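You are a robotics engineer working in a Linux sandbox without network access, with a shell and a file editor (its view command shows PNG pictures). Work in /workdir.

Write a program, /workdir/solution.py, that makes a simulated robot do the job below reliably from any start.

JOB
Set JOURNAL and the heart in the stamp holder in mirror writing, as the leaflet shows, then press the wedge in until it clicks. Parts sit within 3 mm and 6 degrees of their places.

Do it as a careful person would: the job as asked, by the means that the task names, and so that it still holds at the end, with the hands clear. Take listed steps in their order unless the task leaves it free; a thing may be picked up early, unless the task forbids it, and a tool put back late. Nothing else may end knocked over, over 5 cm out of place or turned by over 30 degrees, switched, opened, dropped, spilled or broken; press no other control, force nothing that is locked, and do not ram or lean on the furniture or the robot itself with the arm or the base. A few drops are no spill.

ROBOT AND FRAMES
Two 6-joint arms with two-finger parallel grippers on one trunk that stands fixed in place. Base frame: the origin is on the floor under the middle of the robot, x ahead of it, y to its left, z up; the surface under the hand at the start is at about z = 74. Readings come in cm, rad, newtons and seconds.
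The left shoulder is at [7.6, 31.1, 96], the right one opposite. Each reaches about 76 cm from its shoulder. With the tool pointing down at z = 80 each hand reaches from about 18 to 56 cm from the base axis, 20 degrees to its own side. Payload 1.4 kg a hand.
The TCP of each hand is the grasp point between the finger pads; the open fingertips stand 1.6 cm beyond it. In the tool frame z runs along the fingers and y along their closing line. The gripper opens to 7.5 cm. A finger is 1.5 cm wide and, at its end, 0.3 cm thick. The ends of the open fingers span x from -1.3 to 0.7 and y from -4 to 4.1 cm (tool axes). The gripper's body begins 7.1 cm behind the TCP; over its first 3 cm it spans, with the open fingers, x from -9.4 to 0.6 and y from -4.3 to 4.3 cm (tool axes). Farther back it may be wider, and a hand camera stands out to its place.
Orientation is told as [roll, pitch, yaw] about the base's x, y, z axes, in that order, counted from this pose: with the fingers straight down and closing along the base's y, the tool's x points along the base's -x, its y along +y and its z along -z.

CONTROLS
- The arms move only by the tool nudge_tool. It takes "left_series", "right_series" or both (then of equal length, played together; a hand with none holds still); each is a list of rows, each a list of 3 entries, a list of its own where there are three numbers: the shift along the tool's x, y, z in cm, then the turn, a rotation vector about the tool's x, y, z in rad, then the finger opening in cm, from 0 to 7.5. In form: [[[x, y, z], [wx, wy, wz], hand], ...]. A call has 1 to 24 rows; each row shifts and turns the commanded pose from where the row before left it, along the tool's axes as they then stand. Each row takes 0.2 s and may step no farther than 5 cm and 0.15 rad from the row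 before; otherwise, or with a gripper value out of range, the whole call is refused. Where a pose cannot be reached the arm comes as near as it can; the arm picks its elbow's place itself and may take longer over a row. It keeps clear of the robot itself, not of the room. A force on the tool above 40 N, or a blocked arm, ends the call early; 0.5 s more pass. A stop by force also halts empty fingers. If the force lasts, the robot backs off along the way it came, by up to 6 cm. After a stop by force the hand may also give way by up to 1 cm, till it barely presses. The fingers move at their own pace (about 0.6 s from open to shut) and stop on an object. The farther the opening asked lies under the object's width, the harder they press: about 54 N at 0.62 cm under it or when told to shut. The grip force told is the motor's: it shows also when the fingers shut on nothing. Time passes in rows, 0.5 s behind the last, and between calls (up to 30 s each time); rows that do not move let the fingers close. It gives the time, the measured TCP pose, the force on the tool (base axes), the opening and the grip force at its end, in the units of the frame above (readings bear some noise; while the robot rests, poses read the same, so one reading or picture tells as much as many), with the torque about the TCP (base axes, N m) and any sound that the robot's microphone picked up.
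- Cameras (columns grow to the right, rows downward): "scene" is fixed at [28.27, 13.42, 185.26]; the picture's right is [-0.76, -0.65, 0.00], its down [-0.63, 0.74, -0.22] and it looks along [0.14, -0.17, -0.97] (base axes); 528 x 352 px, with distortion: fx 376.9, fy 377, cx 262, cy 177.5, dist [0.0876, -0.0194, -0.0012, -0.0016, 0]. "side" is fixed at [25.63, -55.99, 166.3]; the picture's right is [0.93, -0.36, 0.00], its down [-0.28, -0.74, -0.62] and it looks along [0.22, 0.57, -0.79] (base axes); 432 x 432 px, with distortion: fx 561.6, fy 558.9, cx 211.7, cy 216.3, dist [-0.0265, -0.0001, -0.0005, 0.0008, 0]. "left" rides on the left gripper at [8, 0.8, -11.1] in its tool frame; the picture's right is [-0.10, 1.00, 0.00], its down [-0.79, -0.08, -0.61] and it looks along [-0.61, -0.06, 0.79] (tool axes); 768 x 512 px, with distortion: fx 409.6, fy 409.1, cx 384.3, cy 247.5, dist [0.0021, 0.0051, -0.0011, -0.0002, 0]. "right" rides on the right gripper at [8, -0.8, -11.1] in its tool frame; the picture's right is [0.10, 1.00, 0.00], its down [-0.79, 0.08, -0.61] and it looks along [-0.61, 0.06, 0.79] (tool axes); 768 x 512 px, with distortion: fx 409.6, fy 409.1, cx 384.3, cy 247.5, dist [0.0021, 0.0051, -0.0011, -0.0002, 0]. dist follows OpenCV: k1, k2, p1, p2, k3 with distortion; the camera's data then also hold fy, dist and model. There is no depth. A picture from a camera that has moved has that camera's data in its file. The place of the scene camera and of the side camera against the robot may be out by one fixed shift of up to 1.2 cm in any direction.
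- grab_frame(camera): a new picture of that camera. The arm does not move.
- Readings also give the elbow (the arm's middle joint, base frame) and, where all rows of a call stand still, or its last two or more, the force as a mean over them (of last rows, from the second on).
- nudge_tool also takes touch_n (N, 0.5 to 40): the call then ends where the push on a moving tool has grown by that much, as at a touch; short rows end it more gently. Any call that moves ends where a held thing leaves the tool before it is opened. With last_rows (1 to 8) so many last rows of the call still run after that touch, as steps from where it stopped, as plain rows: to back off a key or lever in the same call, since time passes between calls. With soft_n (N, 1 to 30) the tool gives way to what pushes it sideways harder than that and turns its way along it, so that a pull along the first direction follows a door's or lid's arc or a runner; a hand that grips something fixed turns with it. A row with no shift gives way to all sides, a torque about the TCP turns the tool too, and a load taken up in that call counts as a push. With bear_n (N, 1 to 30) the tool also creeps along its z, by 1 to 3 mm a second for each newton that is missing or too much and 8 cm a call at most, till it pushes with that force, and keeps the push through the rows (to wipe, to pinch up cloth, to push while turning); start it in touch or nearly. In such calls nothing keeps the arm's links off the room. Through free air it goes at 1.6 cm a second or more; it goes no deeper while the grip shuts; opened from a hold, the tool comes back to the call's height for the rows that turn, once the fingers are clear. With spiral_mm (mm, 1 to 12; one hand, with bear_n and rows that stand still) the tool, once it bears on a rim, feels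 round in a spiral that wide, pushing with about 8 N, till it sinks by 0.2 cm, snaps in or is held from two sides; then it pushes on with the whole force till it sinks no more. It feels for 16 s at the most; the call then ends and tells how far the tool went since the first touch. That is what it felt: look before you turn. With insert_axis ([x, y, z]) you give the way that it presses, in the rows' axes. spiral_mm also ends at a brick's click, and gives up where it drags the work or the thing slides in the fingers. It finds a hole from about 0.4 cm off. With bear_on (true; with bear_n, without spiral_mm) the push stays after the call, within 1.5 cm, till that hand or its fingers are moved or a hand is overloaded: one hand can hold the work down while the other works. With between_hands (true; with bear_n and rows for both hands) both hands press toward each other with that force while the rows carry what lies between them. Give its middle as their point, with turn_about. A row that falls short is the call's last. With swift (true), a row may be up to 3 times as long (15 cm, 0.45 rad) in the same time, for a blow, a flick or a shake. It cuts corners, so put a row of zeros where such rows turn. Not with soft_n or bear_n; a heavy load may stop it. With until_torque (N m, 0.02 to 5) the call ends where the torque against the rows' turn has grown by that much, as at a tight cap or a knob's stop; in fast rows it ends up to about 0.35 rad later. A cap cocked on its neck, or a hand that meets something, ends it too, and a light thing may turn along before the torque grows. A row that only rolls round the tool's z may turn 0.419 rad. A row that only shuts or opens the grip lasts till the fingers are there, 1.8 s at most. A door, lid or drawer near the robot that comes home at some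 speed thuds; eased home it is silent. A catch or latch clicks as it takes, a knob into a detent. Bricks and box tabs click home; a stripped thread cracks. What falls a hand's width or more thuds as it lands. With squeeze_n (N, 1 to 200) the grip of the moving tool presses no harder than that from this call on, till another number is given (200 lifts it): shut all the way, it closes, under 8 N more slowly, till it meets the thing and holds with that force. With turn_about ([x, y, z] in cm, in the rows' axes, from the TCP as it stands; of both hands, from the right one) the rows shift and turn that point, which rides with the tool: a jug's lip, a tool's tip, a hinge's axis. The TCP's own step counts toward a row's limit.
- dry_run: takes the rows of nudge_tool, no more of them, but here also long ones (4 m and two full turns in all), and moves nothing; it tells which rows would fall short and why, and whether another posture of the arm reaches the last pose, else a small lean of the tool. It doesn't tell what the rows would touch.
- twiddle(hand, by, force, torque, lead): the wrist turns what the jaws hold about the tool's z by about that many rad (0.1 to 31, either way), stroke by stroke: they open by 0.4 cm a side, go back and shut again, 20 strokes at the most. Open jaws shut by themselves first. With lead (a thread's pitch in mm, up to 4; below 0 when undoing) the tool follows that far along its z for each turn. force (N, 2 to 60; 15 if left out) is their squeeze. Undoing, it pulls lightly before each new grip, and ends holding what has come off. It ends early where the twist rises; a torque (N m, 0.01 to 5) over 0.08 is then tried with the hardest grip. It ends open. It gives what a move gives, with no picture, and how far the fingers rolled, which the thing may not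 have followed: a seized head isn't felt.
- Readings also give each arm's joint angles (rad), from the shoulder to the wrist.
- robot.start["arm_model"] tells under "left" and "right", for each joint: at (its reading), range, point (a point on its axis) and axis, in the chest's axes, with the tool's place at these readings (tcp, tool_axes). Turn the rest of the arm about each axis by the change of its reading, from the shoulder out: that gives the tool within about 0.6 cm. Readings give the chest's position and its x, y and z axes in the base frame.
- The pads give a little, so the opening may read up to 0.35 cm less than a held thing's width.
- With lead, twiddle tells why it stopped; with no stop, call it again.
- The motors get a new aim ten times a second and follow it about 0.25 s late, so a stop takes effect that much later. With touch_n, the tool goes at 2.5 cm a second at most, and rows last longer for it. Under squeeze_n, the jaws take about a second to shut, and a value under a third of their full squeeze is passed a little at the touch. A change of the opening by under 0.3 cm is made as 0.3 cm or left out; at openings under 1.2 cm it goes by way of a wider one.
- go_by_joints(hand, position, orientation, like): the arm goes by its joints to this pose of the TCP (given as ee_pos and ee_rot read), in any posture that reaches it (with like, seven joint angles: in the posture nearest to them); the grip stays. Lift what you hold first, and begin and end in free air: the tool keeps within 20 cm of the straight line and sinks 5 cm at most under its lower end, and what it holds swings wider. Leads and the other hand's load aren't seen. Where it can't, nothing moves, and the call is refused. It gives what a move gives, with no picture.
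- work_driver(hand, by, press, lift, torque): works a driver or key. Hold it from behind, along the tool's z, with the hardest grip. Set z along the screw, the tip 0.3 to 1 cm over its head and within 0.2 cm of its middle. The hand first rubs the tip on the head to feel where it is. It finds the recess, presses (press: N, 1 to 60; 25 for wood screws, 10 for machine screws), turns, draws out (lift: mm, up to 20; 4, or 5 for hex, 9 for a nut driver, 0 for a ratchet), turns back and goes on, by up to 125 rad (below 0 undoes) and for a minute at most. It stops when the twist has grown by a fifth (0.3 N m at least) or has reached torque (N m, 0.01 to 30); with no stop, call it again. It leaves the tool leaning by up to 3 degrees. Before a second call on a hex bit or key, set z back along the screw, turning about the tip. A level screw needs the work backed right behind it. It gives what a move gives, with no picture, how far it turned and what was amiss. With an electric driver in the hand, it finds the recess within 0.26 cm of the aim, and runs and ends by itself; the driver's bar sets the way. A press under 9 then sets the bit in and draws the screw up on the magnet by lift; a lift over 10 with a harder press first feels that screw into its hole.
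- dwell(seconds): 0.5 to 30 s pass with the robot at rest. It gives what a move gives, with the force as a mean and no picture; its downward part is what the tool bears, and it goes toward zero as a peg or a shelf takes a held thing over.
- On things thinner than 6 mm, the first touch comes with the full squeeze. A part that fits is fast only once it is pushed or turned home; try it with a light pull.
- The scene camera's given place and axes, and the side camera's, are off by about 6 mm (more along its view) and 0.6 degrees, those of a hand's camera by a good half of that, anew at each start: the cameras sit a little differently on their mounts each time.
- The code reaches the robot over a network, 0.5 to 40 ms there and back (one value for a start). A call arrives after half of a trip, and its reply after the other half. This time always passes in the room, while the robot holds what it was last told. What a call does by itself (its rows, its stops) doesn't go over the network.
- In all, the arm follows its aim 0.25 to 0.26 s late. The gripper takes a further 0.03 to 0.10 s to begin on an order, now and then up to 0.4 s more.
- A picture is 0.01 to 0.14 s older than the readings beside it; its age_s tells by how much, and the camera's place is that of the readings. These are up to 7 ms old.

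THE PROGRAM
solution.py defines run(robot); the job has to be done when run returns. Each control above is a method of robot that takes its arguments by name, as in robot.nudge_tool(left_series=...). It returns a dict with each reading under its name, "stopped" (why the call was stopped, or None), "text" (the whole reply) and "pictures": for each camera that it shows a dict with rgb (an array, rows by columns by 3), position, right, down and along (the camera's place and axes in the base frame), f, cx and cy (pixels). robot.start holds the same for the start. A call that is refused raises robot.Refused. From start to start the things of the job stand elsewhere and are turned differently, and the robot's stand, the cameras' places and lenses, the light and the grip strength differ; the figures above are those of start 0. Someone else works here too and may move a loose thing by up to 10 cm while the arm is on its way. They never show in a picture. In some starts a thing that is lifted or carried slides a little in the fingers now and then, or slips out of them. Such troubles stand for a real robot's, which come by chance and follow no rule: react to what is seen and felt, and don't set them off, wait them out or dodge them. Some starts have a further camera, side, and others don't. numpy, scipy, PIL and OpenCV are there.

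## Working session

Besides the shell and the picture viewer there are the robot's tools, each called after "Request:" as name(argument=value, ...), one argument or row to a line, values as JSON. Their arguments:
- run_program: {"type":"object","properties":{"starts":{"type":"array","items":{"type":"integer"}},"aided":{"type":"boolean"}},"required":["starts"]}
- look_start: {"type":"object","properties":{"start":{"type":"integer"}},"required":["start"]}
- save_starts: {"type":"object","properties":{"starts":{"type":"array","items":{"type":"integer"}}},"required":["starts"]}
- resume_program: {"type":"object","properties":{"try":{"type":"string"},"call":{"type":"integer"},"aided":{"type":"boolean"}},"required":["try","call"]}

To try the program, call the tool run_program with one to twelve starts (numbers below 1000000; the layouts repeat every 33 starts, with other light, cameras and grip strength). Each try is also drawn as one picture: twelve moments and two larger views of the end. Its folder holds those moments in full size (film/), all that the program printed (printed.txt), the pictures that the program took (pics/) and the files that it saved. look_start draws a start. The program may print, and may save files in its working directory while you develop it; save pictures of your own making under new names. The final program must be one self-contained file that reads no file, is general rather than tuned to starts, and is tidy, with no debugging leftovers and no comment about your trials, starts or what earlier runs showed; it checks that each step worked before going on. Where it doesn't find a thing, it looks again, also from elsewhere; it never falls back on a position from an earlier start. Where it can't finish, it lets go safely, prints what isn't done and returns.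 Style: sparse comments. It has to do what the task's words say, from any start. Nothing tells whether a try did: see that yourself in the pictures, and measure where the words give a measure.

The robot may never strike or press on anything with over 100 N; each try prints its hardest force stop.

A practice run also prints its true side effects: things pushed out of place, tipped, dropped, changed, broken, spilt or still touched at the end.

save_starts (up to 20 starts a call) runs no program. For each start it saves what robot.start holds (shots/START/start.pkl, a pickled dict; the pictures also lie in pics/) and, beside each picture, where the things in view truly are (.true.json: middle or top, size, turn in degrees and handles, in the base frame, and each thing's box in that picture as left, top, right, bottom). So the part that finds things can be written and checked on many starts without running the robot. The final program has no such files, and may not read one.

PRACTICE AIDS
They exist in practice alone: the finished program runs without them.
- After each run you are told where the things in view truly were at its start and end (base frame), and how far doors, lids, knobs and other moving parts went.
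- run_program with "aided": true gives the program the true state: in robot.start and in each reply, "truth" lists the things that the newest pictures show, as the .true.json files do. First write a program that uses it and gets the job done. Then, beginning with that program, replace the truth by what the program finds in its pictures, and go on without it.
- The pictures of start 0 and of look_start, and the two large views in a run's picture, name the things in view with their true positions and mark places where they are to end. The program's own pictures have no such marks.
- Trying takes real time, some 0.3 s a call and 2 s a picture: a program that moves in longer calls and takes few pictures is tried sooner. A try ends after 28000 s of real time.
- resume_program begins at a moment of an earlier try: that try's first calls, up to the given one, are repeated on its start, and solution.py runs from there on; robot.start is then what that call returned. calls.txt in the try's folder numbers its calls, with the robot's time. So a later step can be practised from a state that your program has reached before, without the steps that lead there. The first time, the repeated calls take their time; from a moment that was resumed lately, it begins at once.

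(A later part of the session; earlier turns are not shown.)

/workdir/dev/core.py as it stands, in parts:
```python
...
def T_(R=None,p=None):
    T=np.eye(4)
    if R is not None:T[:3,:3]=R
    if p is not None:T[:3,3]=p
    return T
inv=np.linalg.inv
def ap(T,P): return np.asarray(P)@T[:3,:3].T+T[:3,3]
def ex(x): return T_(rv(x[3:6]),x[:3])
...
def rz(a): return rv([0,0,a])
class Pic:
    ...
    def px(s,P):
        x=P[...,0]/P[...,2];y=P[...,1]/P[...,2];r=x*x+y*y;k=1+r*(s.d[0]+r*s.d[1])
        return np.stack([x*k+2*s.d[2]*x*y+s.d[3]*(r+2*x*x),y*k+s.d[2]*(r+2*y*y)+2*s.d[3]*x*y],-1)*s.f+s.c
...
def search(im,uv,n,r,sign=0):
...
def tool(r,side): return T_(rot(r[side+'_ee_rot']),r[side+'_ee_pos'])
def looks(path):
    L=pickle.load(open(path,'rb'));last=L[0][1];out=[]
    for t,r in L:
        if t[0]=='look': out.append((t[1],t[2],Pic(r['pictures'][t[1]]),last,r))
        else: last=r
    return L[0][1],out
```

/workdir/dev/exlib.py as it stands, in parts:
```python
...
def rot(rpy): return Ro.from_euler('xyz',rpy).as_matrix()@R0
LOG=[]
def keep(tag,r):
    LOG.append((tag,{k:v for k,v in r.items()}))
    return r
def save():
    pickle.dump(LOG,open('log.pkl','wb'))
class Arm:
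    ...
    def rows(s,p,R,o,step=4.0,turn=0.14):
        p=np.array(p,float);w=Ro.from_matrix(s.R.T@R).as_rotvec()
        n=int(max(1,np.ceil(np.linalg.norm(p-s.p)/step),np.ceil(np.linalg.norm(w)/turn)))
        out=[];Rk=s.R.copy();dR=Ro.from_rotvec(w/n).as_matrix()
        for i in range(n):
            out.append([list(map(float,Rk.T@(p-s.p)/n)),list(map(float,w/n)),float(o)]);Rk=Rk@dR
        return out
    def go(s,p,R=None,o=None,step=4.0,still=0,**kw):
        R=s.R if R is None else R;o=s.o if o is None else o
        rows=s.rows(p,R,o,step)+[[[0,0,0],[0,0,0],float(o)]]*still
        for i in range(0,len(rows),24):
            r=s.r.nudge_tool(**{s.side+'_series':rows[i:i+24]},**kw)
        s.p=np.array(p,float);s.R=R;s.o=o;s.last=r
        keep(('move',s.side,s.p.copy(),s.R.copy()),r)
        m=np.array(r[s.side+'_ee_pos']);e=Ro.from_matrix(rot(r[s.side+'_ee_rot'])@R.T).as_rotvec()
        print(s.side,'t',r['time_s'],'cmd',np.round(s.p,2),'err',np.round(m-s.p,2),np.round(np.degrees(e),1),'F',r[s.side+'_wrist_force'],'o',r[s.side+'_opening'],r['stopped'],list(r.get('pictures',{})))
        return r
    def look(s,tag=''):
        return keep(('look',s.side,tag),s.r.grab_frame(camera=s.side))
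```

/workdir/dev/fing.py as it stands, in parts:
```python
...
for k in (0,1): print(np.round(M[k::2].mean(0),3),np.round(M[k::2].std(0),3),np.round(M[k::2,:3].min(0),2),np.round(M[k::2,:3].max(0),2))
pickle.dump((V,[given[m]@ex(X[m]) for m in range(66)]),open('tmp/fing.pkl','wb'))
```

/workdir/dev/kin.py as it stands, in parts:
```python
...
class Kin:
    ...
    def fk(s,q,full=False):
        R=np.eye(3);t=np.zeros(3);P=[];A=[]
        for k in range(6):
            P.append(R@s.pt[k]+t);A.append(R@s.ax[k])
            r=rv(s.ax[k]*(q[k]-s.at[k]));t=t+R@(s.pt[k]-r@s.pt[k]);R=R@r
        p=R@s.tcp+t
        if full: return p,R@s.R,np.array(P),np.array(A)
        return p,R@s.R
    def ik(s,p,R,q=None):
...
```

View /workdir/tmp/a.png

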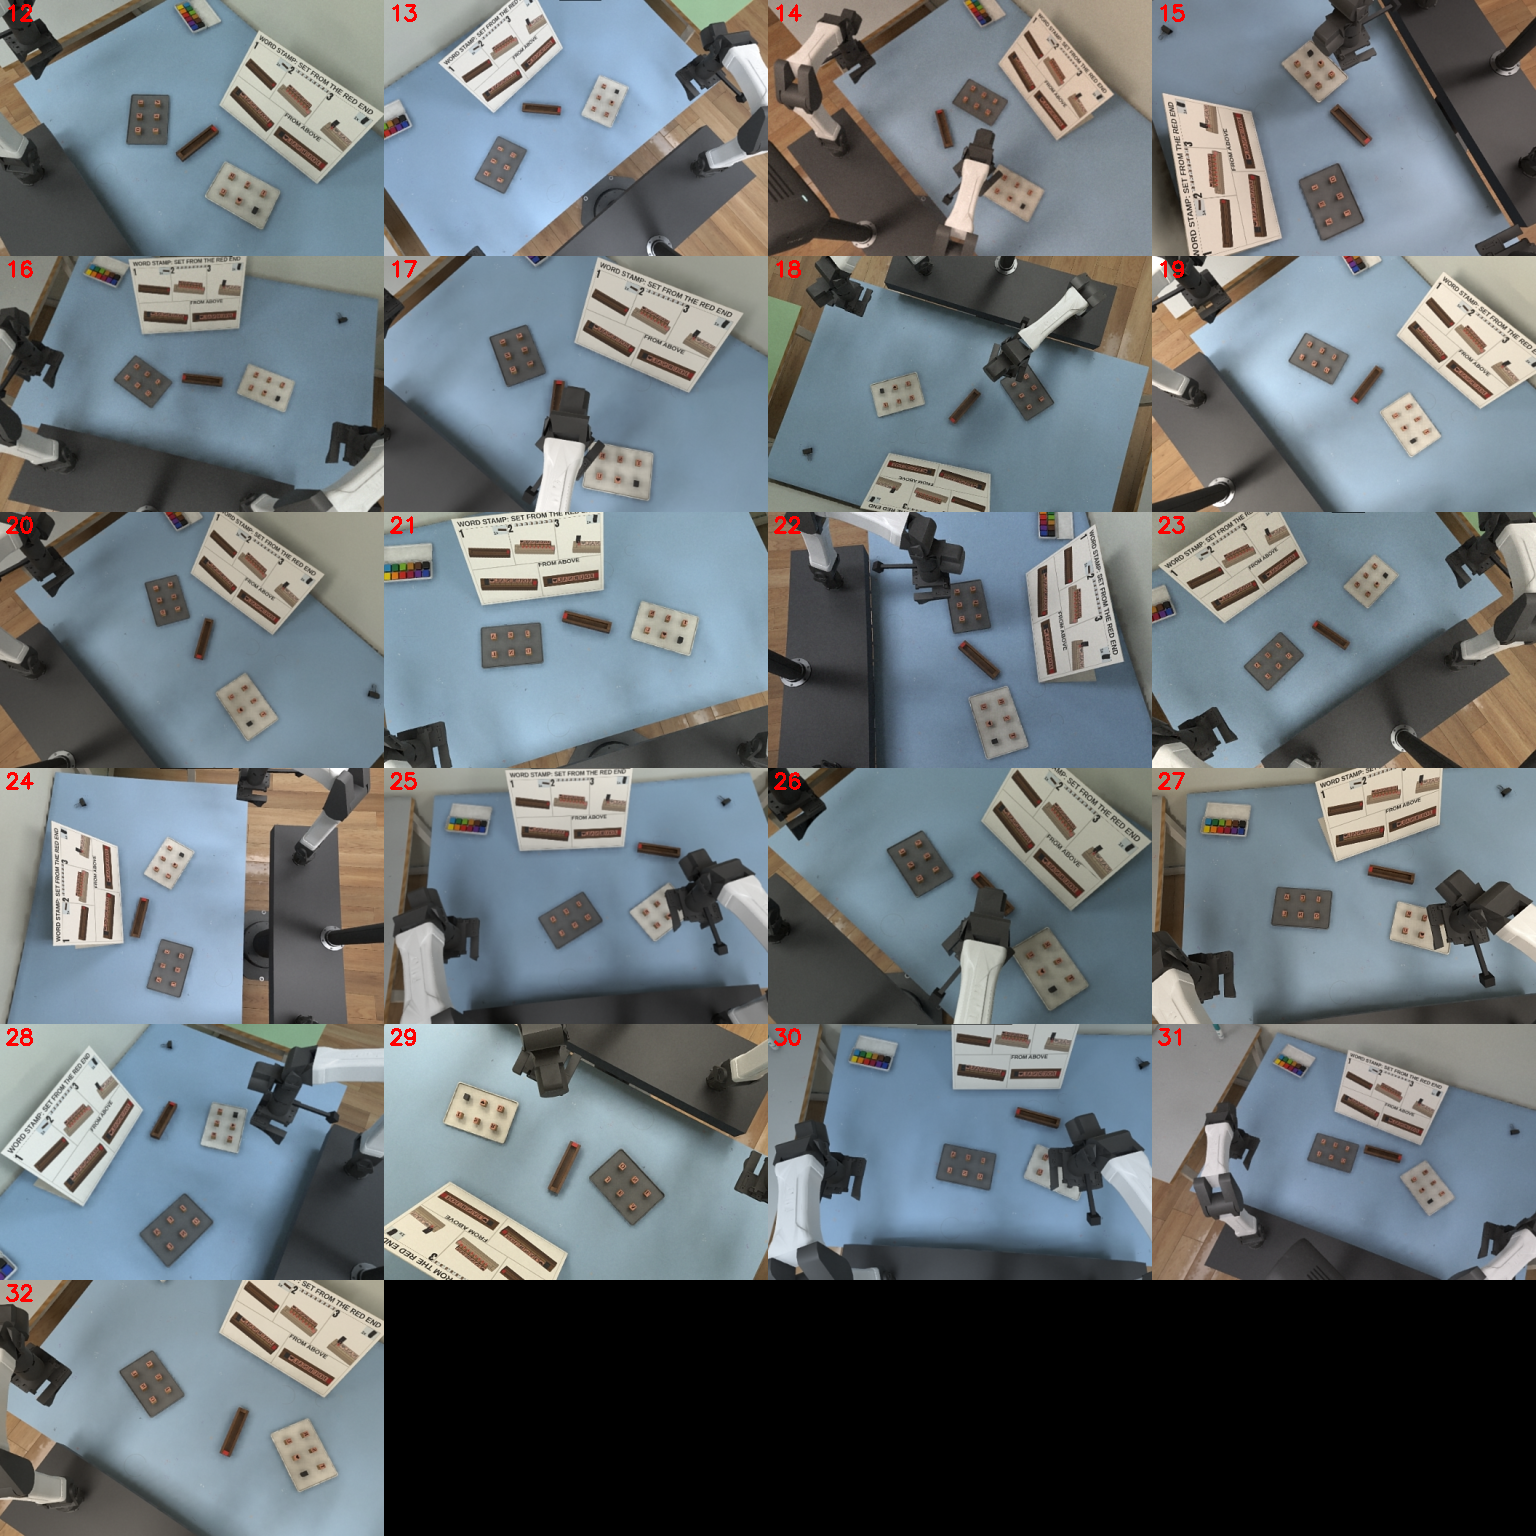

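```bash
cd /workdir; cat >> dev/core.py <<'E'
FINGER=np.array([[-3.596,0.135,-1.781],[-1.732,0.007,0.268],[-0.466,0.008,1.679],[0.586,0.013,1.687],[0.632,0.276,1.699],[0.643,0.754,-1.05],[0.665,2.345,-4.912]])
MOUNTS=pickle.load(open('tmp/fing.pkl','rb'))[1]
def gmask(p,mount,o,grow=4):
    m=np.zeros(p.rgb.shape[:2],np.uint8);C=inv(mount)
    for sg in (-1,1):
        for part in (np.r_[FINGER[1:6],[[.65,0,-1.05],[-3,0.1,-1.05]]],np.r_[FINGER[[0,5,6]],[[.65,0,-1.05],[-3,0.1,-1.05],[.65,0,-6],[.65,2.5,-6],[-6,0.1,-6],[-6,2.5,-6]]]):
            cv2.fillConvexPoly(m,cv2.convexHull(p.px(ap(C,part*[1,sg,1]+[0,sg*o/2,0])).round().astype(np.int32)),1)
    cv2.fillConvexPoly(m,cv2.convexHull(p.px(ap(C,np.array([[.7,y,z] for y in(-7,7) for z in(-5.7,-9)]))).round().astype(np.int32)),1)
    return cv2.dilate(m,np.ones((2*grow+1,)*2,np.uint8))>0
def hidden(P,eye,boxes,eps=0.02):
    d=eye-P;d=np.where(np.abs(d)<1e-9,1e-9,d)
    a=(boxes[None,:,0]+eps-P[:,None])/d[:,None];b=(boxes[None,:,1]-eps-P[:,None])/d[:,None]
    lo=np.minimum(a,b).max(2);hi=np.maximum(a,b).min(2)
    return ((lo<hi)&(hi>0)&(lo<1)).any(1)
def ring(x0,x1,y0,y1,z):
    c=[(x0,y0,z),(x1,y0,z),(x1,y1,z),(x0,y1,z)];return [(c[k],c[(k+1)%4]) for k in range(4)]
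def posts(x0,x1,y0,y1,z0,z1): return [((x,y,z0),(x,y,z1)) for x in (x0,x1) for y in (y0,y1)]
def spread(E,step):
    n=np.maximum(1,(np.linalg.norm(E[:,1]-E[:,0],axis=1)/step).astype(int))
    return np.repeat(np.arange(len(E)),n),np.concatenate([(np.arange(k)+1)/(k+1) for k in n])
def measure(p,C,E,boxes,r,mask,step=0.3,others=(),gap=2.5):
    i,t=spread(E,step);D=E[i,1]-E[i,0];P=E[i,0]+t[:,None]*D;eye=inv(C)[:3,3]
    Pc=ap(C,P);uv=p.px(Pc);H,W=mask.shape
    ok=(Pc[:,2]>2)&(uv[:,0]>3)&(uv[:,0]<W-4)&(uv[:,1]>3)&(uv[:,1]<H-4)&~hidden(P,eye,boxes)
    for Co,bo in others: ok&=~hidden(ap(inv(Co),Pc),inv(Co)[:3,3],bo,-0.1)
    ok[ok]&=~mask[uv[ok,1].astype(int),uv[ok,0].astype(int)]
    i,t,D,P,uv=i[ok],t[ok],D[ok],P[ok],uv[ok]
    if len(i)<1: return i,t,uv,uv,t
    d=p.px(ap(C,P+1e-3*D))-uv;d/=np.linalg.norm(d,axis=1)[:,None];n=np.c_[d[:,1],-d[:,0]]
    off,g=search(p.im,uv,n,r)
    dv=uv[None]-uv[:,None]
    near=((np.abs((dv*n[:,None]).sum(2))<gap)&(np.abs((dv*d[:,None]).sum(2))<6)&(np.abs(d@d.T)>.9)&(i[None]!=i[:,None])).any(1)
    return i,t,uv+n*off[:,None],n,np.clip((g-2.5)/12,0,1)*np.where(near,0.2,1)
def gn(f,x,its=4,scale=1.0):
    for _ in range(its):
        r,pr=f(x);J=np.array([np.concatenate(f(x+e*1e-4)) for e in np.eye(len(x))]).T;e=np.r_[r,pr];J=(J-e[:,None])/1e-4
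        w=np.r_[1/(1+(r/scale)**2),np.ones(len(pr))]
        x=x-np.linalg.solve(J.T@(J*w[:,None])+1e-9*np.eye(len(x)),J.T@(w*e))
    return x
def chroma(p):
    im=p.im+4;a=np.log(im[...,0]/im[...,1]);b=np.log(im[...,2]/im[...,1]);k=(b-a)[im[...,1]>70]
    m=(b-a>np.percentile(k,90)-0.06)&(im[...,1]>70);t=np.median(im[m],0);x=np.log(im/t)
    return x[...,0]-x[...,1],x[...,2]-x[...,1],x[...,1]
E
cat > dev/dims.py <<'E'
import sys;sys.path.insert(0,'dev')
from core import *
st,ls=looks('runs/006_start23/log.pkl')
mount=MOUNTS[46]
def model(d):
    W,w,e1,e2,f,H,L=d
    E=ring(-L,L,-W,W,H)+ring(-L,L,-W,W,0)+posts(-L,L,-W,W,0,H)+ring(e1,e2,-w,w,H)+[((e2,y,H),(L,y,H)) for y in(-w,w)]+ring(e1,e2,-w,w,f)+posts(e1,e2,-w,w,f,H)
    B=[[(-L,-W,0),(L,W,f)],[(-L,-W,0),(L,-w,H)],[(-L,w,0),(L,W,H)],[(-L,-W,0),(e1,W,H)],[(e2,-W,0),(L,W,H)]]
    return np.array(E,float),np.array(B,float)
d=np.array([1.8,1.0,-7,7,0.6,2.1,8.2]);Hw=T_(rz(np.radians(21)),[40.6,0,74])
ls=[l for l in ls if l[1]!='grip'];Cs=[]
for side,tag,p,last,r in ls:
    C=inv(tool(last,side)@mount)@Hw;m=gmask(p,mount,7.5);E,B=model(d)
    a,b,l=chroma(p);im=p.im;p._im=np.repeat(cv2.GaussianBlur((a>0.3).astype(np.float32),(0,0),1)[...,None]*100,3,2)
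    for r_ in (50,30,12,6,3,2):
        if r_==3:p._im=im
        EE=E if r_<=3 else E[:12]
        i,t,q,n,w=measure(p,C,EE,B,r_,m);P=EE[i,0]+t[:,None]*(EE[i,1]-EE[i,0])
        x=gn(lambda x:(((p.px(ap(C@ex(x),P))-q)*n).sum(1)*w/(r_/6),x/([1,1,1,.03,.03,.03] if r_>3 else 1)),np.zeros(6));C=C@ex(x)
    Cs.append(C)
for it in range(4):
    E,B=model(d);ob=[measure(l[2],C,E,B,2.5,gmask(l[2],mount,7.5)) for l,C in zip(ls[:7],Cs)]
    def f(x):
        E,_=model(x[:7]);o=[]
        for k,(i,t,q,n,w) in enumerate(ob): o.append(((ls[k][2].px(ap(Cs[k]@ex(x[7+6*k:13+6*k]),E[i,0]+t[:,None]*(E[i,1]-E[i,0])))-q)*n).sum(1)*w/.3)
        return np.concatenate(o),np.array([(x[6]-8.2)*1e3])
    x=gn(f,np.r_[d,np.zeros(42)]);d=x[:7];print(np.round(d,3),np.median(np.abs(f(x)[0]))*.3)
    for k in range(7): Cs[k]=Cs[k]@ex(x[7+6*k:13+6*k])
E,B=model(d)
for k,((side,tag,p,last,r),C) in enumerate(zip(ls,Cs)):
    for r_ in (2,2):
        i,t,q,n,w=measure(p,C,E,B,r_,gmask(p,mount,7.5));P=E[i,0]+t[:,None]*(E[i,1]-E[i,0])
        C=C@ex(gn(lambda x:(((p.px(ap(C@ex(x),P))-q)*n).sum(1)*w/.3,x),np.zeros(6)))
    Tt=Hw@inv(C)@inv(mount);Tr=tool(last,side)
    if k<8 or k%2: print(k,np.round(Tr[:3,3],2),np.round(Tt[:3,3]-Tr[:3,3],2),np.round(np.degrees(Ro.from_matrix(Tt[:3,:3]@Tr[:3,:3].T).as_rotvec()),1))
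E
time python dev/dims.py
```

```text
[ 1.818  1.016 -7.     6.991  0.539  2.08   8.2  ] 0.11513174499237981
[ 1.82   1.02  -6.999  6.992  0.543  2.097  8.2  ] 0.10820957832706561
[ 1.82   1.02  -7.     6.993  0.548  2.105  8.2  ] 0.09887906908825865
[ 1.82   1.019 -7.001  6.995  0.55   2.11   8.2  ] 0.1021320367986212
0 [36.75  4.13 91.16] [ 1.73 -1.52  1.82] [11.9  8.8  0.1]
1 [40.88 -0.18 84.18] [0.36 1.24 0.08] [2.6 3.  0.2]
2 [36.12 -1.81 80.68] [0.5  1.42 0.03] [3.5 3.7 0.2]
3 [44.28  1.44 80.87] [-0.02  0.98 -0.03] [4.2 4.  0.2]
4 [40.58  0.16 80.65] [ 0.89  0.34 -0.12] [14.2  7.4  0.6]
5 [39.67  2.89 79.61] [ 0.86 -0.06  1.04] [18.1  8.9  0.4]
6 [40.55  0.1  80.54] [0.22 0.93 0.1 ] [4.7 3.8 0. ]
7 [4.054e+01 7.000e-02 8.058e+01] [0.22 0.95 0.1 ] [4.6 3.7 0.1]
9 [4.071e+01 6.000e-02 8.076e+01] [0.23 0.94 0.11] [4.3 3.6 0.1]
11 [ 4.103e+01 -1.000e-02  8.101e+01] [0.19 0.96 0.08] [3.7 3.3 0.1]
13 [ 4.122e+01 -7.000e-02  8.107e+01] [0.16 1.04 0.08] [3.5 3.3 0.1]
15 [40.92  0.09 80.83] [0.19 1.02 0.05] [4.2 3.6 0.1]
17 [40.66  0.22 80.74] [0.23 1.   0.09] [4.8 3.8 0.2]
19 [40.51  0.23 80.64] [0.26 1.03 0.13] [5.1 3.9 0.3]
21 [40.41  0.23 80.61] [0.33 1.04 0.13] [5.3 4.  0.3]
23 [40.47  0.38 80.64] [0.21 0.91 0.12] [5.6 4.1 0.2]
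25 [40.34  0.54 80.61] [0.16 0.85 0.15] [5.7 4.  0.2]
27 [40.32  0.54 80.6 ] [0.2  0.82 0.17] [6.  4.2 0.2]
29 [40.36  0.44 80.66] [0.26 0.91 0.17] [5.6 4.1 0.3]
31 [40.45  0.25 80.86] [0.35 0.99 0.16] [5.3 3.9 0.4]
33 [40.53  0.1  81.07] [0.38 1.07 0.13] [4.8 3.8 0.3]
35 [ 4.064e+01 -3.000e-02  8.113e+01] [0.34 1.14 0.1 ] [4.3 3.6 0.3]
37 [4.056e+01 3.000e-02 8.121e+01] [0.3  1.05 0.05] [4.5 3.6 0.3]
39 [4.043e+01 5.000e-02 8.126e+01] [0.36 1.09 0.1 ] [4.5 3.5 0.4]
41 [ 4.047e+01 -1.000e-02  8.136e+01] [0.35 1.14 0.12] [4.3 3.5 0.4]
43 [ 4.05e+01 -5.00e-02  8.13e+01] [0.31 1.14 0.1 ] [4.2 3.5 0.3]
45 [40.54 -0.09 81.29] [0.32 1.16 0.09] [4.2 3.7 0.3]
47 [ 4.050e+01 -7.000e-02  8.107e+01] [0.29 1.13 0.12] [4.5 3.6 0.3]
real	0m4.108s
user	0m4.674s
sys	0m0.196s
```

```bash
cd /workdir; cat > dev/dims2.py <<'E'
import sys;sys.path.insert(0,'dev')
np_=__import__('numpy');np_.set_printoptions(suppress=True,linewidth=160)
from core import *
NAMES={'left':['j','o','a','n','l','e'],'right':['t','w','s','h','r','u']}
GRID=np.array([(5.5,3),(5.5,-3),(-5.5,3),(0,-3),(-5.5,-3),(0,3)]),np.array([(5.5,3),(5.5,-3),(0,3),(0,-3),(-5.5,3),(-5.5,-3)])
full={'h':'heart block','w':'locking wedge'}
W=dict(j=1.2,o=1.7,a=1.6,n=1.7,l=1.4,e=1.5,t=1.4,w=1.4,s=1.3,h=1.5,r=1.6,u=1.6)
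def block(w,d,wedge=False):
    D,hw,ins,hp,c,ch,hh=d;w=w/2
    if wedge:
        E=ring(-w,w,-D,D,hh)+posts(-w,w,-D,D,ch,hh)+ring(-w+c,w-c,-D,D,0)+[((s*(w-c),y,0),(s*w,y,ch)) for s in(-1,1) for y in(-D,D)]+[((s*w,-D,ch),(s*w,D,ch)) for s in(-1,1)]
        return np.array(E,float),np.array([[(-w,-D,ch),(w,D,hh)],[(-w+c,-D,0),(w-c,D,hh)]])
    E=ring(-w,w,-D,D,0)+posts(-w,w,-D,D,0,hw)+ring(-w+ins,w-ins,-D+ins,D-ins,hp)
    return np.array(E,float),np.array([[(-w,-D,0),(w,D,hw)],[(-w+ins,-D+ins,0),(w-ins,D-ins,hp)]])
d=np.array([.9,2.25,.03,2.4,.25,.5,2.2]);obs=[]
for s in (8,29,23):
    st,ls=looks(f'runs/007_start{s}/log.pkl')
    for side,tag,p,last,r in ls:
        if tag!='tray':continue
        T={t['name']:t for t in r['truth']};nm=NAMES[side];G=GRID[side=='right'];mount=MOUNTS[2*s+(side=='right')]
        T0={t['name']:t for t in st['truth']}
        P=np.array([T0[full.get(n,f'letter {n} block')]['centre'][:2] for n in nm]);c=P.mean(0);z=((P-c)@[1,1j]*np.conj(G@[1,1j])).sum();Tw=T_(rz(np.angle(z)),[*c,74.4])
        use=[k for k,n in enumerate(nm) if not(s==23 and n=='n')]
        m=gmask(p,mount,7.5);a,b,l=chroma(p);pk=cv2.morphologyEx(((a>.4)&(a+b>.13)&(a<.75)&(l>-.75)&~m).astype(np.uint8),cv2.MORPH_CLOSE,np.ones((7,7)))
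        n_,lab,stt,cen=cv2.connectedComponentsWithStats(pk);cen=cen[1:][stt[1:,4]>150]
        C=inv(tool(last,side)@mount)@Tw;top=np.array([[*G[k],2.4] for k in use if nm[k]!='w']);uv=p.px(ap(C,top))
        if len(cen)<3: continue
        best=max(((np.maximum(0,25-np.linalg.norm(uv[:,None]+(c_-u)-cen[None],axis=2).min(1)).sum(),tuple(c_-u)) for u in uv for c_ in cen if np.linalg.norm(c_-u)<60),default=None)
        dd=np.linalg.norm(uv[:,None]+np.array(best[1])-cen[None],axis=2);ok=dd.min(1)<18
        if ok.sum()<4: continue
        C=C@ex(gn(lambda x:((p.px(ap(C@ex(x),top[ok]))-cen[dd.argmin(1)][ok]).ravel()/2,x/[2,2,2,.1,.1,.1]),np.zeros(6),8,3))
        obs.append(dict(s=s,side=side,p=p,last=last,C=C,Tw=Tw,m=m,mount=mount,b=[(nm[k],np.r_[G[k],0]) for k in use]))
keys=list(W)
def meas(o,r): 
    out=[]
    for n,g in o['b']:
        E,B=block(W[n],d,n=='w');out.append((n,g)+measure(o['p'],o['C']@T_(p=g),E,B,r,o['m'],0.3))
    return out
def resid(o,ms,C,W,d):
    out=[]
    for n,g,i,t,q,nn,w in ms:
        E,_=block(W[n],d,n=='w');out.append(((o['p'].px(ap(C,g+E[i,0]+t[:,None]*(E[i,1]-E[i,0])))-q)*nn).sum(1)*w/.4)
    return np.concatenate(out)
for it,r in enumerate((5,3,2,2,2,2)):
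    A=0;bb=0;med=[]
    for o in obs:
        ms=meas(o,r);o['C']=o['C']@ex(gn(lambda x:(resid(o,ms,o['C']@ex(x),W,d),x),np.zeros(6),3))
        if it<2: continue
        f=lambda x:resid(o,ms,o['C']@ex(x[:6]),{k:W[k]+x[6+j] for j,k in enumerate(keys)},d+x[18:]);e=f(np.zeros(25));J=np.array([(f(v*1e-4)-e)/1e-4 for v in np.eye(25)]).T
        w=1/(1+e**2);H=J.T@(J*w[:,None]);g=J.T@(w*e);S=H[6:,:6]@inv(H[:6,:6]);A=A+H[6:,6:]-S@H[:6,6:];bb=bb+g[6:]-S@g[:6];o['med']=np.median(np.abs(e))*.4;med.append(o['med'])
    if it>=2:
        x=-np.linalg.solve(A+np.eye(19),bb);W={k:W[k]+x[j] for j,k in enumerate(keys)};d=d+x[12:]
print({k:round(float(v),3) for k,v in W.items()},np.round(d,3),np.median(med),len(obs))
out=[]
for o in obs:
    Tt=o['Tw']@inv(o['C'])@inv(o['mount']);Tr=tool(o['last'],o['side']);out.append((o['s'],o['side'],Tt,Tr,o['last'][o['side']+'_joint angles'],o['med']))
    if o['s']==8: print(o['side'],np.round(out[-1][4],2)[[0,1,3,4,5,6]],np.round(Tt[:3,3]-Tr[:3,3],2),np.round(np.degrees(Ro.from_matrix(Tt[:3,:3]@Tr[:3,:3].T).as_rotvec()),1),round(o['med'],2))
pickle.dump(out,open('tmp/poses.pkl','wb'))
E
time python dev/dims2.py
```

```text
{'j': 1.165, 'o': 1.687, 'a': 1.532, 'n': 1.648, 'l': 1.413, 'e': 1.443, 't': 1.374, 'w': 1.371, 's': 1.275, 'h': 1.503, 'r': 1.61, 'u': 1.571} [0.876 8.188 0.023 2.375 0.309 0.663 2.164] 0.08574319066220049 128
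left [ 0.32  0.66  1.36  1.12  1.57 -1.57] [0.13 0.   0.43] [ 2.5 -0.9 -0.8] 0.06
left [ 0.34  0.78  1.29  1.07  1.57 -1.24] [0.28 0.04 0.36] [ 2.2 -0.5 -0.7] 0.05
left [ 0.27  0.46  1.76  0.66  1.45 -0.98] [-0.03  0.03  0.21] [ 2.  -0.8 -0.3] 0.05
left [ 0.42  0.86  1.04  1.32  1.79 -0.53] [ 0.64 -0.02  0.44] [ 1.8  0.2 -1.1] 0.09
left [ 0.26  0.8   1.16  1.18  1.58 -0.38] [-0.02 -0.14  0.21] [ 2.6 -1.5 -0.9] 0.08
left [ 0.27  0.87  0.99  1.27  1.57 -0.05] [-0.05 -0.04  0.11] [ 2.8 -1.9 -0.6] 0.07
left [0.02 0.54 1.58 0.86 1.22 0.05] [-0.11 -0.02 -0.14] [ 2.7 -0.4 -0.4] 0.06
left [0.2  0.87 1.18 1.08 1.57 0.51] [0.06 0.08 0.09] [ 2.2 -0.9 -0.8] 0.07
left [0.32 1.   0.94 1.27 1.89 0.97] [ 0.19 -0.03  0.23] [ 2.3 -1.3 -0.9] 0.04
left [0.31 0.34 1.96 0.48 1.78 1.22] [-0.03  0.07  0.16] [ 2.3 -0.7 -0.1] 0.05
left [0.2  0.66 1.28 1.19 1.57 1.47] [-0.02  0.04  0.03] [ 2.2 -0.6 -1. ] 0.08
left [0.12 0.66 1.45 1.04 1.57 1.69] [-0.15 -0.03  0.01] [ 2.3 -0.8 -1. ] 0.06
left [0.1  0.61 1.66 0.91 1.54 2.  ] [-0.09 -0.03 -0.  ] [ 2.5 -0.3 -1. ] 0.05
left [0.14 0.61 1.4  1.13 1.57 2.04] [-0.03  0.05  0.  ] [ 2.6 -0.3 -0.7] 0.08
left [0.14 0.15 2.18 0.43 1.58 1.57] [0.04 0.24 0.08] [1.7 0.2 0.1] 0.05
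left [0.15 0.67 1.33 1.13 1.57 1.1 ] [-0.1   0.13 -0.01] [ 2.6 -1.1 -0.6] 0.08
left [-0.1   0.29  2.11  0.34  1.12  0.48] [-0.16 -0.09 -0.28] [ 2.3 -0.1  0.2] 0.07
left [0.29 0.49 1.87 0.38 1.77 0.26] [-0.07  0.07  0.25] [ 2.2 -0.6  0.3] 0.05
left [-0.03  0.36  1.95  0.51  1.14 -0.43] [-0.14 -0.03 -0.09] [ 2.4 -0.1 -0. ] 0.05
left [ 0.3   0.8   1.06  1.28  1.57 -0.64] [ 0.18 -0.13  0.23] [ 2.3 -0.6 -0.9] 0.07
left [ 0.31  0.74  1.22  1.18  1.57 -1.11] [0.36 0.22 0.18] [ 1.3  0.2 -0.9] 0.08
left [ 0.34  0.64  1.49  1.02  1.57 -1.56] [0.19 0.07 0.36] [ 2.3 -0.7 -0.7] 0.06
right [0.26 0.49 1.65 1.   1.56 1.53] [ 0.11 -0.07  0.19] [-0.8 -2.4 -1.2] 0.07
right [-0.08  0.09  2.31  0.44  1.13  0.94] [-0.09 -0.2   0.34] [-1.1 -1.3 -1.2] 0.08
right [0.2  0.98 1.05 1.36 1.55 0.83] [ 0.74 -0.15 -0.19] [ 0.4  2.2 -1. ] 0.13
right [0.29 0.61 1.57 0.97 1.57 0.62] [0.15 0.02 0.15] [-0.5 -2.2 -1.3] 0.13
right [0.3  0.64 1.44 1.06 1.57 0.3 ] [0.07 0.09 0.14] [-0.6 -2.6 -1.2] 0.1
right [0.38 0.89 1.09 1.31 1.57 0.07] [ 0.17  0.33 -0.02] [-1.1 -2.9 -1.2] 0.12
right [ 0.41  0.65  1.57  0.93  1.57 -0.21] [-0.02  0.17  0.14] [-0.3 -2.6 -1.1] 0.11
right [ 0.43  0.56  1.52  1.07  1.57 -0.52] [0.   0.21 0.16] [-0.3 -2.2 -1. ] 0.09
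right [ 0.43  0.56  1.58  0.99  1.57 -0.83] [-0.18  0.32  0.3 ] [-0.4 -2.9 -1. ] 0.08
right [ 0.49  0.51  1.65  0.99  1.57 -1.09] [-0.09  0.2   0.32] [-0.4 -2.5 -1.1] 0.09
right [ 0.48  0.46  1.67  1.01  1.57 -1.41] [-0.24  0.27  0.36] [-0.1 -2.9 -1. ] 0.08
right [ 0.45  0.41  1.76  0.98  1.57 -1.45] [-0.2   0.31  0.37] [-0.3 -2.7 -0.9] 0.13
right [ 0.47  0.51  1.66  0.97  1.57 -0.96] [-0.1   0.2   0.37] [-0.4 -2.7 -1. ] 0.12
right [ 0.31 -0.04  2.3   0.45  1.41 -0.61] [-0.19  0.12  0.58] [-0.2 -2.  -1.3] 0.1
right [ 0.3   0.59  1.55  1.    1.4  -0.19] [-0.    0.19  0.11] [-0.7 -2.3 -0.8] 0.09
right [0.27 0.35 1.82 0.86 1.52 0.27] [0.02 0.17 0.25] [-0.5 -2.2 -1. ] 0.1
right [0.28 0.68 1.52 0.94 1.57 0.75] [0.14 0.03 0.15] [-0.5 -2.2 -1.2] 0.1
right [0.25 0.47 1.74 0.94 1.57 1.18] [0.12 0.1  0.18] [-0.9 -2.3 -0.9] 0.12
right [0.27 0.4  1.75 1.   1.57 1.7 ] [ 0.26 -0.05  0.21] [-1.  -1.9 -1.3] 0.09
right [0.03 0.38 1.88 0.88 1.26 1.92] [-0.11 -0.45  0.19] [-0.3 -2.2 -1. ] 0.16
real	0m13.699s
user	0m13.239s
sys	0m0.735s
```

```bash
cd /workdir; sed -i 's/D,hw,ins,hp,c,ch,hh=d;w=w\/2/D,hw,ins,hp,c,ch,hh=d;w=w\/2;hw=hp-0.1/; s/if o\[.s.\]==8: print/if 0: print/' dev/dims2.py; python dev/dims2.py; cat > dev/err.py <<'E'
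import sys;sys.path.insert(0,'dev')
from core import *
np.set_printoptions(suppress=True,linewidth=160)
D=pickle.load(open('tmp/poses.pkl','rb'))
for s in (8,29,23):
  st=pickle.load(open(f'shots/{s}/start.pkl','rb'))
  for side in ('left','right'):
    K=Kin(st,side);rows=[];ys=[];dq=[];dm=[]
    for s_,sd,Tt,Tr,q,med in D:
        if (s_,sd)!=(s,side) or med>0.2: continue
        q=np.array(q)[K.i];p,R,P,A=K.fk(q,True);J=np.vstack([np.cross(A,p-P).T,A.T])
        dm.append(np.r_[p-Tr[:3,3],np.degrees(Ro.from_matrix(R@Tr[:3,:3].T).as_rotvec())])
        y=np.r_[Tt[:3,3]-Tr[:3,3],Ro.from_matrix(Tt[:3,:3]@Tr[:3,:3].T).as_rotvec()];ys.append(y);rows.append((J,R,q));dq.append(np.linalg.solve(J,y))
    Wt=np.array([1,1,1,20,20,20.]);ys=np.array(ys)
    print(s,side,len(ys),'mean',np.round(ys.mean(0)*[1,1,1,57,57,57],2),'fk-read',np.round(np.abs(dm).max(0),2),'\n   dq',np.round(np.degrees(np.mean(dq,0)),1),np.round(np.degrees(np.std(dq,0)),2))
    for name,F in (('const',lambda J,R,q:np.eye(6)),('joint',lambda J,R,q:J),('joint+xyz',lambda J,R,q:np.c_[J,np.eye(6)[:,:3]]),('joint+xyz+tool',lambda J,R,q:np.c_[J,np.eye(6)[:,:3],np.kron(np.eye(2),R)])):
        A=np.vstack([F(*r)*Wt[:,None] for r in rows]);b=(ys*Wt).ravel();x=np.linalg.lstsq(A,b,rcond=1e-4)[0];e=(b-A@x).reshape(-1,6)/Wt
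        print('     ',name,np.round(e.std(0)*[1,1,1,57,57,57],2),np.round(x[:6]*57,1) if name=='joint+xyz' else '',np.round(x[6:],2) if name=='joint+xyz' else '')
E
python dev/err.py
```

```text
{'j': 1.168, 'o': 1.685, 'a': 1.536, 'n': 1.647, 'l': 1.415, 'e': 1.447, 't': 1.366, 'w': 1.368, 's': 1.267, 'h': 1.485, 'r': 1.603, 'u': 1.562} [0.883 2.25  0.021 2.368 0.311 0.654 2.155] 0.09365931998471011 128
8 left 22 mean [ 0.07 -0.01  0.13  2.43 -0.47 -0.59] fk-read [0.06 0.06 0.05 0.09 0.13 0.11] 
   dq [ 1.   0.1 -0.6  0.6  2.6  0.2] [0.12 0.3  0.44 0.25 0.1  0.08]
      const [0.13 0.06 0.17 0.13 0.36 0.4 ]  
      joint [0.12 0.07 0.03 0.11 0.13 0.11]  
      joint+xyz [0.05 0.06 0.03 0.09 0.14 0.11] [ 0.7 -0.1  1.1 -0.9  2.5 -0.1] [ 0.2  -0.26  0.52]
      joint+xyz+tool [0.05 0.06 0.03 0.09 0.13 0.11]  
8 right 19 mean [-0.    0.1   0.23 -0.51 -2.31 -1.07] fk-read [0.05 0.07 0.06 0.1  0.13 0.12] 
   dq [ 0.6 -2.   2.3 -2.4  1.3  1.7] [0.25 0.25 0.52 0.57 0.16 0.24]
      const [0.1  0.15 0.13 0.34 0.29 0.14]  
      joint [0.03 0.15 0.17 0.13 0.18 0.14]  
      joint+xyz [0.06 0.07 0.02 0.12 0.17 0.15] [ 0.1  0.1  0.6 -2.8  1.3  1.2] [-0.84  0.09  0.63]
      joint+xyz+tool [0.04 0.06 0.02 0.11 0.13 0.15]  
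29 left 22 mean [ 0.   -0.05  0.25 -0.18 -1.99  0.25] fk-read [0.06 0.06 0.07 0.08 0.17 0.12] 
   dq [ 0.1 -2.   2.3 -2.4  0.2  0.4] [0.15 0.17 0.5  0.54 0.11 0.19]
      const [0.06 0.11 0.17 0.3  0.17 0.13]  
      joint [0.06 0.1  0.15 0.1  0.15 0.13]  
      joint+xyz [0.04 0.07 0.04 0.1  0.15 0.13] [ 0.1  0.   0.4 -2.5  0.2  0.3] [-0.76  0.1   0.47]
      joint+xyz+tool [0.04 0.07 0.04 0.08 0.12 0.14]  
29 right 22 mean [-0.   -0.09  0.04 -1.81  4.42  2.51] fk-read [0.05 0.07 0.06 0.13 0.17 0.06] 
   dq [ 0.6  4.2 -6.5  6.9  1.6 -2. ] [0.39 0.36 1.01 0.63 0.21 0.38]
      const [0.16 0.23 0.26 0.4  0.18 0.22]  
      joint [0.26 0.24 0.21 0.19 0.17 0.13]  
      joint+xyz [0.05 0.08 0.04 0.19 0.16 0.13] [ 0.7 -0.6  1.5  3.5  1.5 -1.8] [2.22 0.03 0.19]
      joint+xyz+tool [0.04 0.08 0.04 0.12 0.13 0.13]  
23 left 21 mean [ 0.01  0.15 -0.03  0.1   4.05  0.5 ] fk-read [0.1  0.09 0.08 0.11 0.13 0.12] 
   dq [-0.4  3.7 -5.6  5.9 -0.4  0.1] [0.32 0.34 1.02 0.7  0.24 0.29]
      const [0.07 0.22 0.23 0.64 0.1  0.16]  
      joint [0.24 0.23 0.21 0.24 0.11 0.15]  
      joint+xyz [0.06 0.09 0.03 0.18 0.12 0.14] [ 0.2 -0.   1.1  3.  -0.4  0.7] [1.86 0.2  0.29]
      joint+xyz+tool [0.04 0.09 0.03 0.16 0.11 0.14]  
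23 right 21 mean [ 0.01 -0.08  0.09  1.07  0.86  0.96] fk-read [0.06 0.06 0.09 0.11 0.09 0.12] 
   dq [-0.5  0.8 -1.7  1.6 -1.2 -1.4] [0.14 0.22 0.41 0.26 0.21 0.15]
      const [0.07 0.11 0.09 0.26 0.3  0.19]  
      joint [0.09 0.1  0.04 0.21 0.15 0.17]  
      joint+xyz [0.04 0.1  0.03 0.21 0.15 0.17] [-0.2  0.3  0.3  0.1 -1.2 -1.2] [ 0.26 -0.18  0.46]
      joint+xyz+tool [0.04 0.09 0.03 0.11 0.1  0.17]  
```

```bash
cd /workdir; cat > dev/a6.py <<'E'
import sys;sys.path.insert(0,'dev')
from core import *
import matplotlib;matplotlib.use('Agg');import matplotlib.pyplot as plt
E
python dev/a6.py; cat > dev/plot.py <<'E'
import numpy as np,cv2
def plots(panels,out,cols=2,W=640,H=240):
    ims=[]
    for title,series in panels:
        im=np.full((H,W,3),255,np.uint8);X=np.concatenate([np.asarray(s[0],float) for s in series]);Y=np.concatenate([np.asarray(s[1],float) for s in series])
        x0,x1,y0,y1=X.min(),X.max()+1e-9,Y.min(),Y.max()+1e-9
        f=lambda x,y:(int(50+(x-x0)/(x1-x0)*(W-60)),int(H-20-(y-y0)/(y1-y0)*(H-40)))
        if y0<0<y1: cv2.line(im,f(x0,0),f(x1,0),(200,200,200))
        if x0<0<x1: cv2.line(im,f(0,y0),f(0,y1),(200,200,200))
        for s,c in zip(series,[(200,0,0),(0,0,220),(0,150,0),(150,0,150),(0,140,200),(0,0,0)]):
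            pts=[f(x,y) for x,y in zip(s[0],s[1])]
            for k,p in enumerate(pts):
                cv2.circle(im,p,2,c,-1)
                if k and len(s)<3: cv2.line(im,pts[k-1],p,c,1)
        for t,p in ((title,(60,12)),(f'{y1:.3g}',(2,24)),(f'{y0:.3g}',(2,H-20)),(f'{x0:.3g}',(45,H-4)),(f'{x1:.3g}',(W-50,H-4))): cv2.putText(im,t,p,0,.42,(0,0,0))
        ims.append(im)
    ims+=[ims[0]*0]*(-len(ims)%cols)
    cv2.imwrite(out,np.vstack([np.hstack(ims[k:k+cols]) for k in range(0,len(ims),cols)]))
E
cat > dev/a6.py <<'E'
import sys;sys.path.insert(0,'dev')
from core import *
from plot import plots
L=pickle.load(open('runs/006_start23/log.pkl','rb'));K=Kin(L[0][1],'left')
C=[];M=[]
for t,r in L:
    if t[0]=='move':
        q=np.array(r['left_joint angles'])[K.i];T=tool(r,'left')
        C.append(K.ik(t[2],t[3],q)[0]);M.append(K.ik(T[:3,3],T[:3,:3],q+.01)[0])
C=np.array(C)[6:49]*1e3;M=np.array(M)[6:49]*1e3;n=np.arange(len(C))
plots([(f'j{k} mrad cmd blue, read red',[(n,C[:,k]-C[0,k]),(n,M[:,k]-C[0,k])]) for k in range(6)],'tmp/a.png')
E
python dev/a6.py
```

```text
Traceback (most recent call last):
  File "/workdir/dev/a6.py", line 3, in <module>
    import matplotlib;matplotlib.use('Agg');import matplotlib.pyplot as plt
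    ^^^^^^^^^^^^^^^^^
ModuleNotFoundError: No module named 'matplotlib'
```

View /workdir/tmp/a.png

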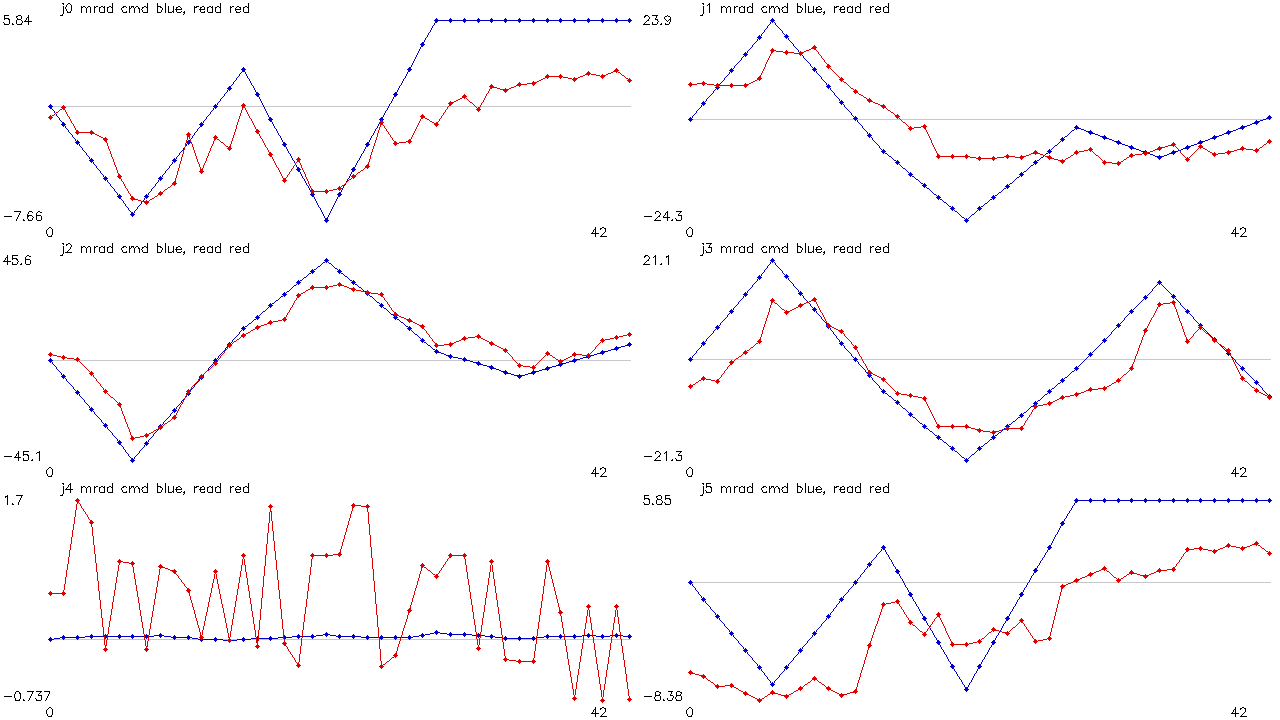

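```bash
cd /workdir; cat > dev/ex4.py <<'E'
def run(robot):
    keep(('start',),robot.start)
    rng=np.random.default_rng(1)
    for side in ('left','right'):
        A=Arm(robot,side);sg=1 if side=='left' else -1
        A.go([24,sg*48,92],rot([0,0,0]))
    keep(('look','scene',''),robot.grab_frame(camera='scene'))
    for side in ('left','right'):
        A=Arm(robot,side);sg=1 if side=='left' else -1
        c=np.array([29,0,82.])
        A.go(c+[0,0,4],rot([0,0,-sg*np.pi/2]),0);A.look('w')
        for k in range(120):
            d=rng.normal(size=3)*rng.choice([0,.1,.3,.7])
            p=A.p+d if np.linalg.norm(A.p+d-c)<2.5 else c
            mode=k%3
            A.go(p,still=(0,3,0)[mode],step=(4,4,0.1)[mode] if np.linalg.norm(p-A.p)<2.3 else 4);LOG[-1][1]['mode']=mode
            if k%10==0: keep(('dwell',side),robot.dwell(seconds=1.0))
        A.go([24,sg*48,92],rot([0,0,0]))
    save()
E
cat dev/exlib.py dev/kin.py dev/ex4.py | sed 's/^        print(s.side/        if np.linalg.norm(m-s.p)>1: print(s.side/' > solution.py
```

```text
(no output)
```

Request:
run_program(
  starts=[7],
  aided=true,
)

```text
start 7: the program ran to its end; ended at 344 s after 273 calls; force stops 0; side effects: none; picture: runs/008_start7/film.png
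truly, at the start (base frame, cm): stamp holder middle [57.5, 2.4, 75.0], turned 104.0 degrees; letter j block middle [57.0, 22.4, 75.6], turned -95.0 degrees; letter o block middle [51.0, 23.0, 75.6], turned -95.0 degrees; letter u block middle [42.6, -20.5, 75.6], turned -93.0 degrees; letter r block middle [48.6, -20.7, 75.6], turned -93.0 degrees; letter n block middle [51.5, 28.5, 75.6], turned -95.0 degrees; letter a block middle [58.0, 33.4, 75.6], turned -95.0 degrees; letter l block middle [52.0, 33.9, 75.6], turned -95.0 degrees; heart block middle [42.4, -26.0, 75.6], turned -93.0 degrees; locking wedge middle [42.1, -31.5, 75.5], turned -93.0 degrees; white type tray middle [45.4, -26.1, 74.4], turned -93.0 degrees; letter s block middle [48.4, -26.2, 75.6], turned -93.0 degrees; letter t block middle [48.1, -31.7, 75.6], turned -93.0 degrees; grey type tray middle [54.5, 28.2, 74.4], turned -95.0 degrees; letter e block middle [57.5, 27.9, 75.6], turned -95.0 degrees
truly, at the end (base frame, cm): stamp holder middle [57.5, 2.4, 75.0], turned 104.0 degrees; letter j block middle [57.0, 22.4, 75.6], turned -95.0 degrees; letter o block middle [51.0, 23.0, 75.6], turned -95.0 degrees; letter u block middle [42.6, -20.5, 75.6], turned -93.0 degrees; letter r block middle [48.6, -20.7, 75.6], turned -93.0 degrees; letter n block middle [51.5, 28.5, 75.6], turned -95.0 degrees; letter a block middle [58.0, 33.4, 75.6], turned -95.0 degrees; letter l block middle [52.0, 33.9, 75.6], turned -95.0 degrees; heart block middle [42.4, -26.0, 75.6], turned -93.0 degrees; locking wedge middle [42.1, -31.5, 75.5], turned -93.0 degrees; grey type tray middle [54.5, 28.2, 74.4], turned -95.0 degrees; letter e block middle [57.5, 27.9, 75.6], turned -95.0 degrees
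t 313.3 cmd [28.46  0.28 82.28] err [ -7.79 -40.64  -2.12] [ -0.1   0.3 -15.9] F [1.1, -0.7, 0.1] o 0.0 None []
right t 318.8 cmd [27.41  0.23 81.04] err [ -7.44 -40.34  -1.56] [ -0.1   0.2 -15.9] F [0.3, -0.7, 0.9] o 0.0 None []
right t 319.5 cmd [27.38  0.   81.01] err [ -7.41 -40.11  -1.53] [ -0.1   0.2 -15.9] F [-0.3, -0.4, 2.2] o 0.0 None []
right t 320.9 cmd [27.3   0.45 80.92] err [ -7.35 -40.06  -1.56] [ -0.1   0.4 -15.9] F [0.4, -0.9, -0.1] o 0.0 None []
right t 323.4 cmd [ 2.781e+01 -2.000e-02  8.027e+01] err [ -7.74 -40.    -1.6 ] [  0.1   0.7 -16. ] F [-0.7, 1.2, 0.0] o 0.0 None []
right t 324.2 cmd [28.51 -0.09 81.38] err [ -7.68 -40.18  -1.67] [  0.1   0.7 -15.8] F [-2.4, -1.0, -0.8] o 0.0 None []
right t 325.5 cmd [28.39 -0.12 81.38] err [ -7.55 -40.27  -1.63] [ -0.1   0.5 -15.9] F [1.4, 0.9, -2.4] o 0.0 None []
right t 326.3 cmd [28.39 -0.12 81.38] err [ -7.55 -40.27  -1.63] [ -0.1   0.5 -15.9] F [0.2, 1.3, -0.7] o 0.0 None []
right t 327.0 cmd [2.821e+01 1.000e-02 8.137e+01] err [ -7.49 -40.29  -1.57] [ -0.1   0.4 -15.9] F [1.6, 0.1, -0.9] o 0.0 None []
right t 328.4 cmd [28.2  -0.25 81.19] err [ -7.58 -40.15  -1.5 ] [ -0.1   0.3 -15.9] F [0.6, 0.0, 0.0] o 0.0 None []
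right t 329.1 cmd [28.2  -0.25 81.19] err [ -7.58 -40.15  -1.5 ] [ -0.1   0.3 -15.9] F [0.7, 0.6, -0.5] o 0.0 None []
right t 331.4 cmd [28.58  0.96 80.29] err [ -7.3  -40.44  -1.53] [ -0.1   0.2 -16. ] F [1.2, -1.8, 0.7] o 0.0 None []
right t 332.8 cmd [28.58  0.96 80.29] err [ -7.32 -40.43  -1.53] [ -0.1   0.3 -16. ] F [-0.7, -0.4, 0.4] o 0.0 None []
right t 333.5 cmd [28.58  0.96 80.29] err [ -7.32 -40.43  -1.53] [ -0.1   0.3 -16. ] F [-0.3, -0.1, 0.8] o 0.0 None []
right t 334.3 cmd [28.11  0.82 80.21] err [ -7.41 -40.16  -1.57] [ -0.    0.7 -16. ] F [4.1, -1.2, -1.5] o 0.0 None []
right t 335.6 cmd [27.66  0.55 80.92] err [ -7.22 -40.07  -1.59] [ -0.1   0.2 -16. ] F [1.3, 1.2, -0.8] o 0.0 None []
right t 336.4 cmd [27.66  0.55 80.92] err [ -7.22 -40.07  -1.59] [ -0.1   0.2 -16. ] F [2.5, -0.1, 0.0] o 0.0 None []
right t 337.1 cmd [27.68  0.6  80.54] err [ -7.35 -40.07  -1.47] [ -0.1   0.3 -15.9] F [-0.8, 1.0, 1.5] o 0.0 None []
right t 338.5 cmd [27.8   0.98 80.7 ] err [ -7.46 -40.12  -1.64] [ -0.    0.6 -15.9] F [0.0, -0.3, -1.3] o 0.0 None []
right t 340.6 cmd [27.96  0.32 80.5 ] err [ -7.67 -39.98  -1.54] [ -0.    0.6 -16. ] F [-1.8, 1.9, 0.6] o 0.0 None []
right t 343.6 cmd [ 24. -48.  92.] err [-18.37 -32.42  -2.83] [-1.8  0.1 -5.2] F [0.0, 6.2, -2.2] o 0.0 None []
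```

```bash
cd /workdir; python - <<'E'
s=open('dev/ex4.py').read()
s=s.replace("    rng=np","    arms={s:Arm(robot,s) for s in ('left','right')}\n    rng=np").replace("A=Arm(robot,side)","A=arms[side]")
open('dev/ex4.py','w').write(s)
E
cat dev/exlib.py dev/kin.py dev/ex4.py | sed 's/^        print(s.side/        if np.linalg.norm(m-s.p)>1 and len(LOG)<6: print(s.side/' > solution.py
```

```text
(no output)
```

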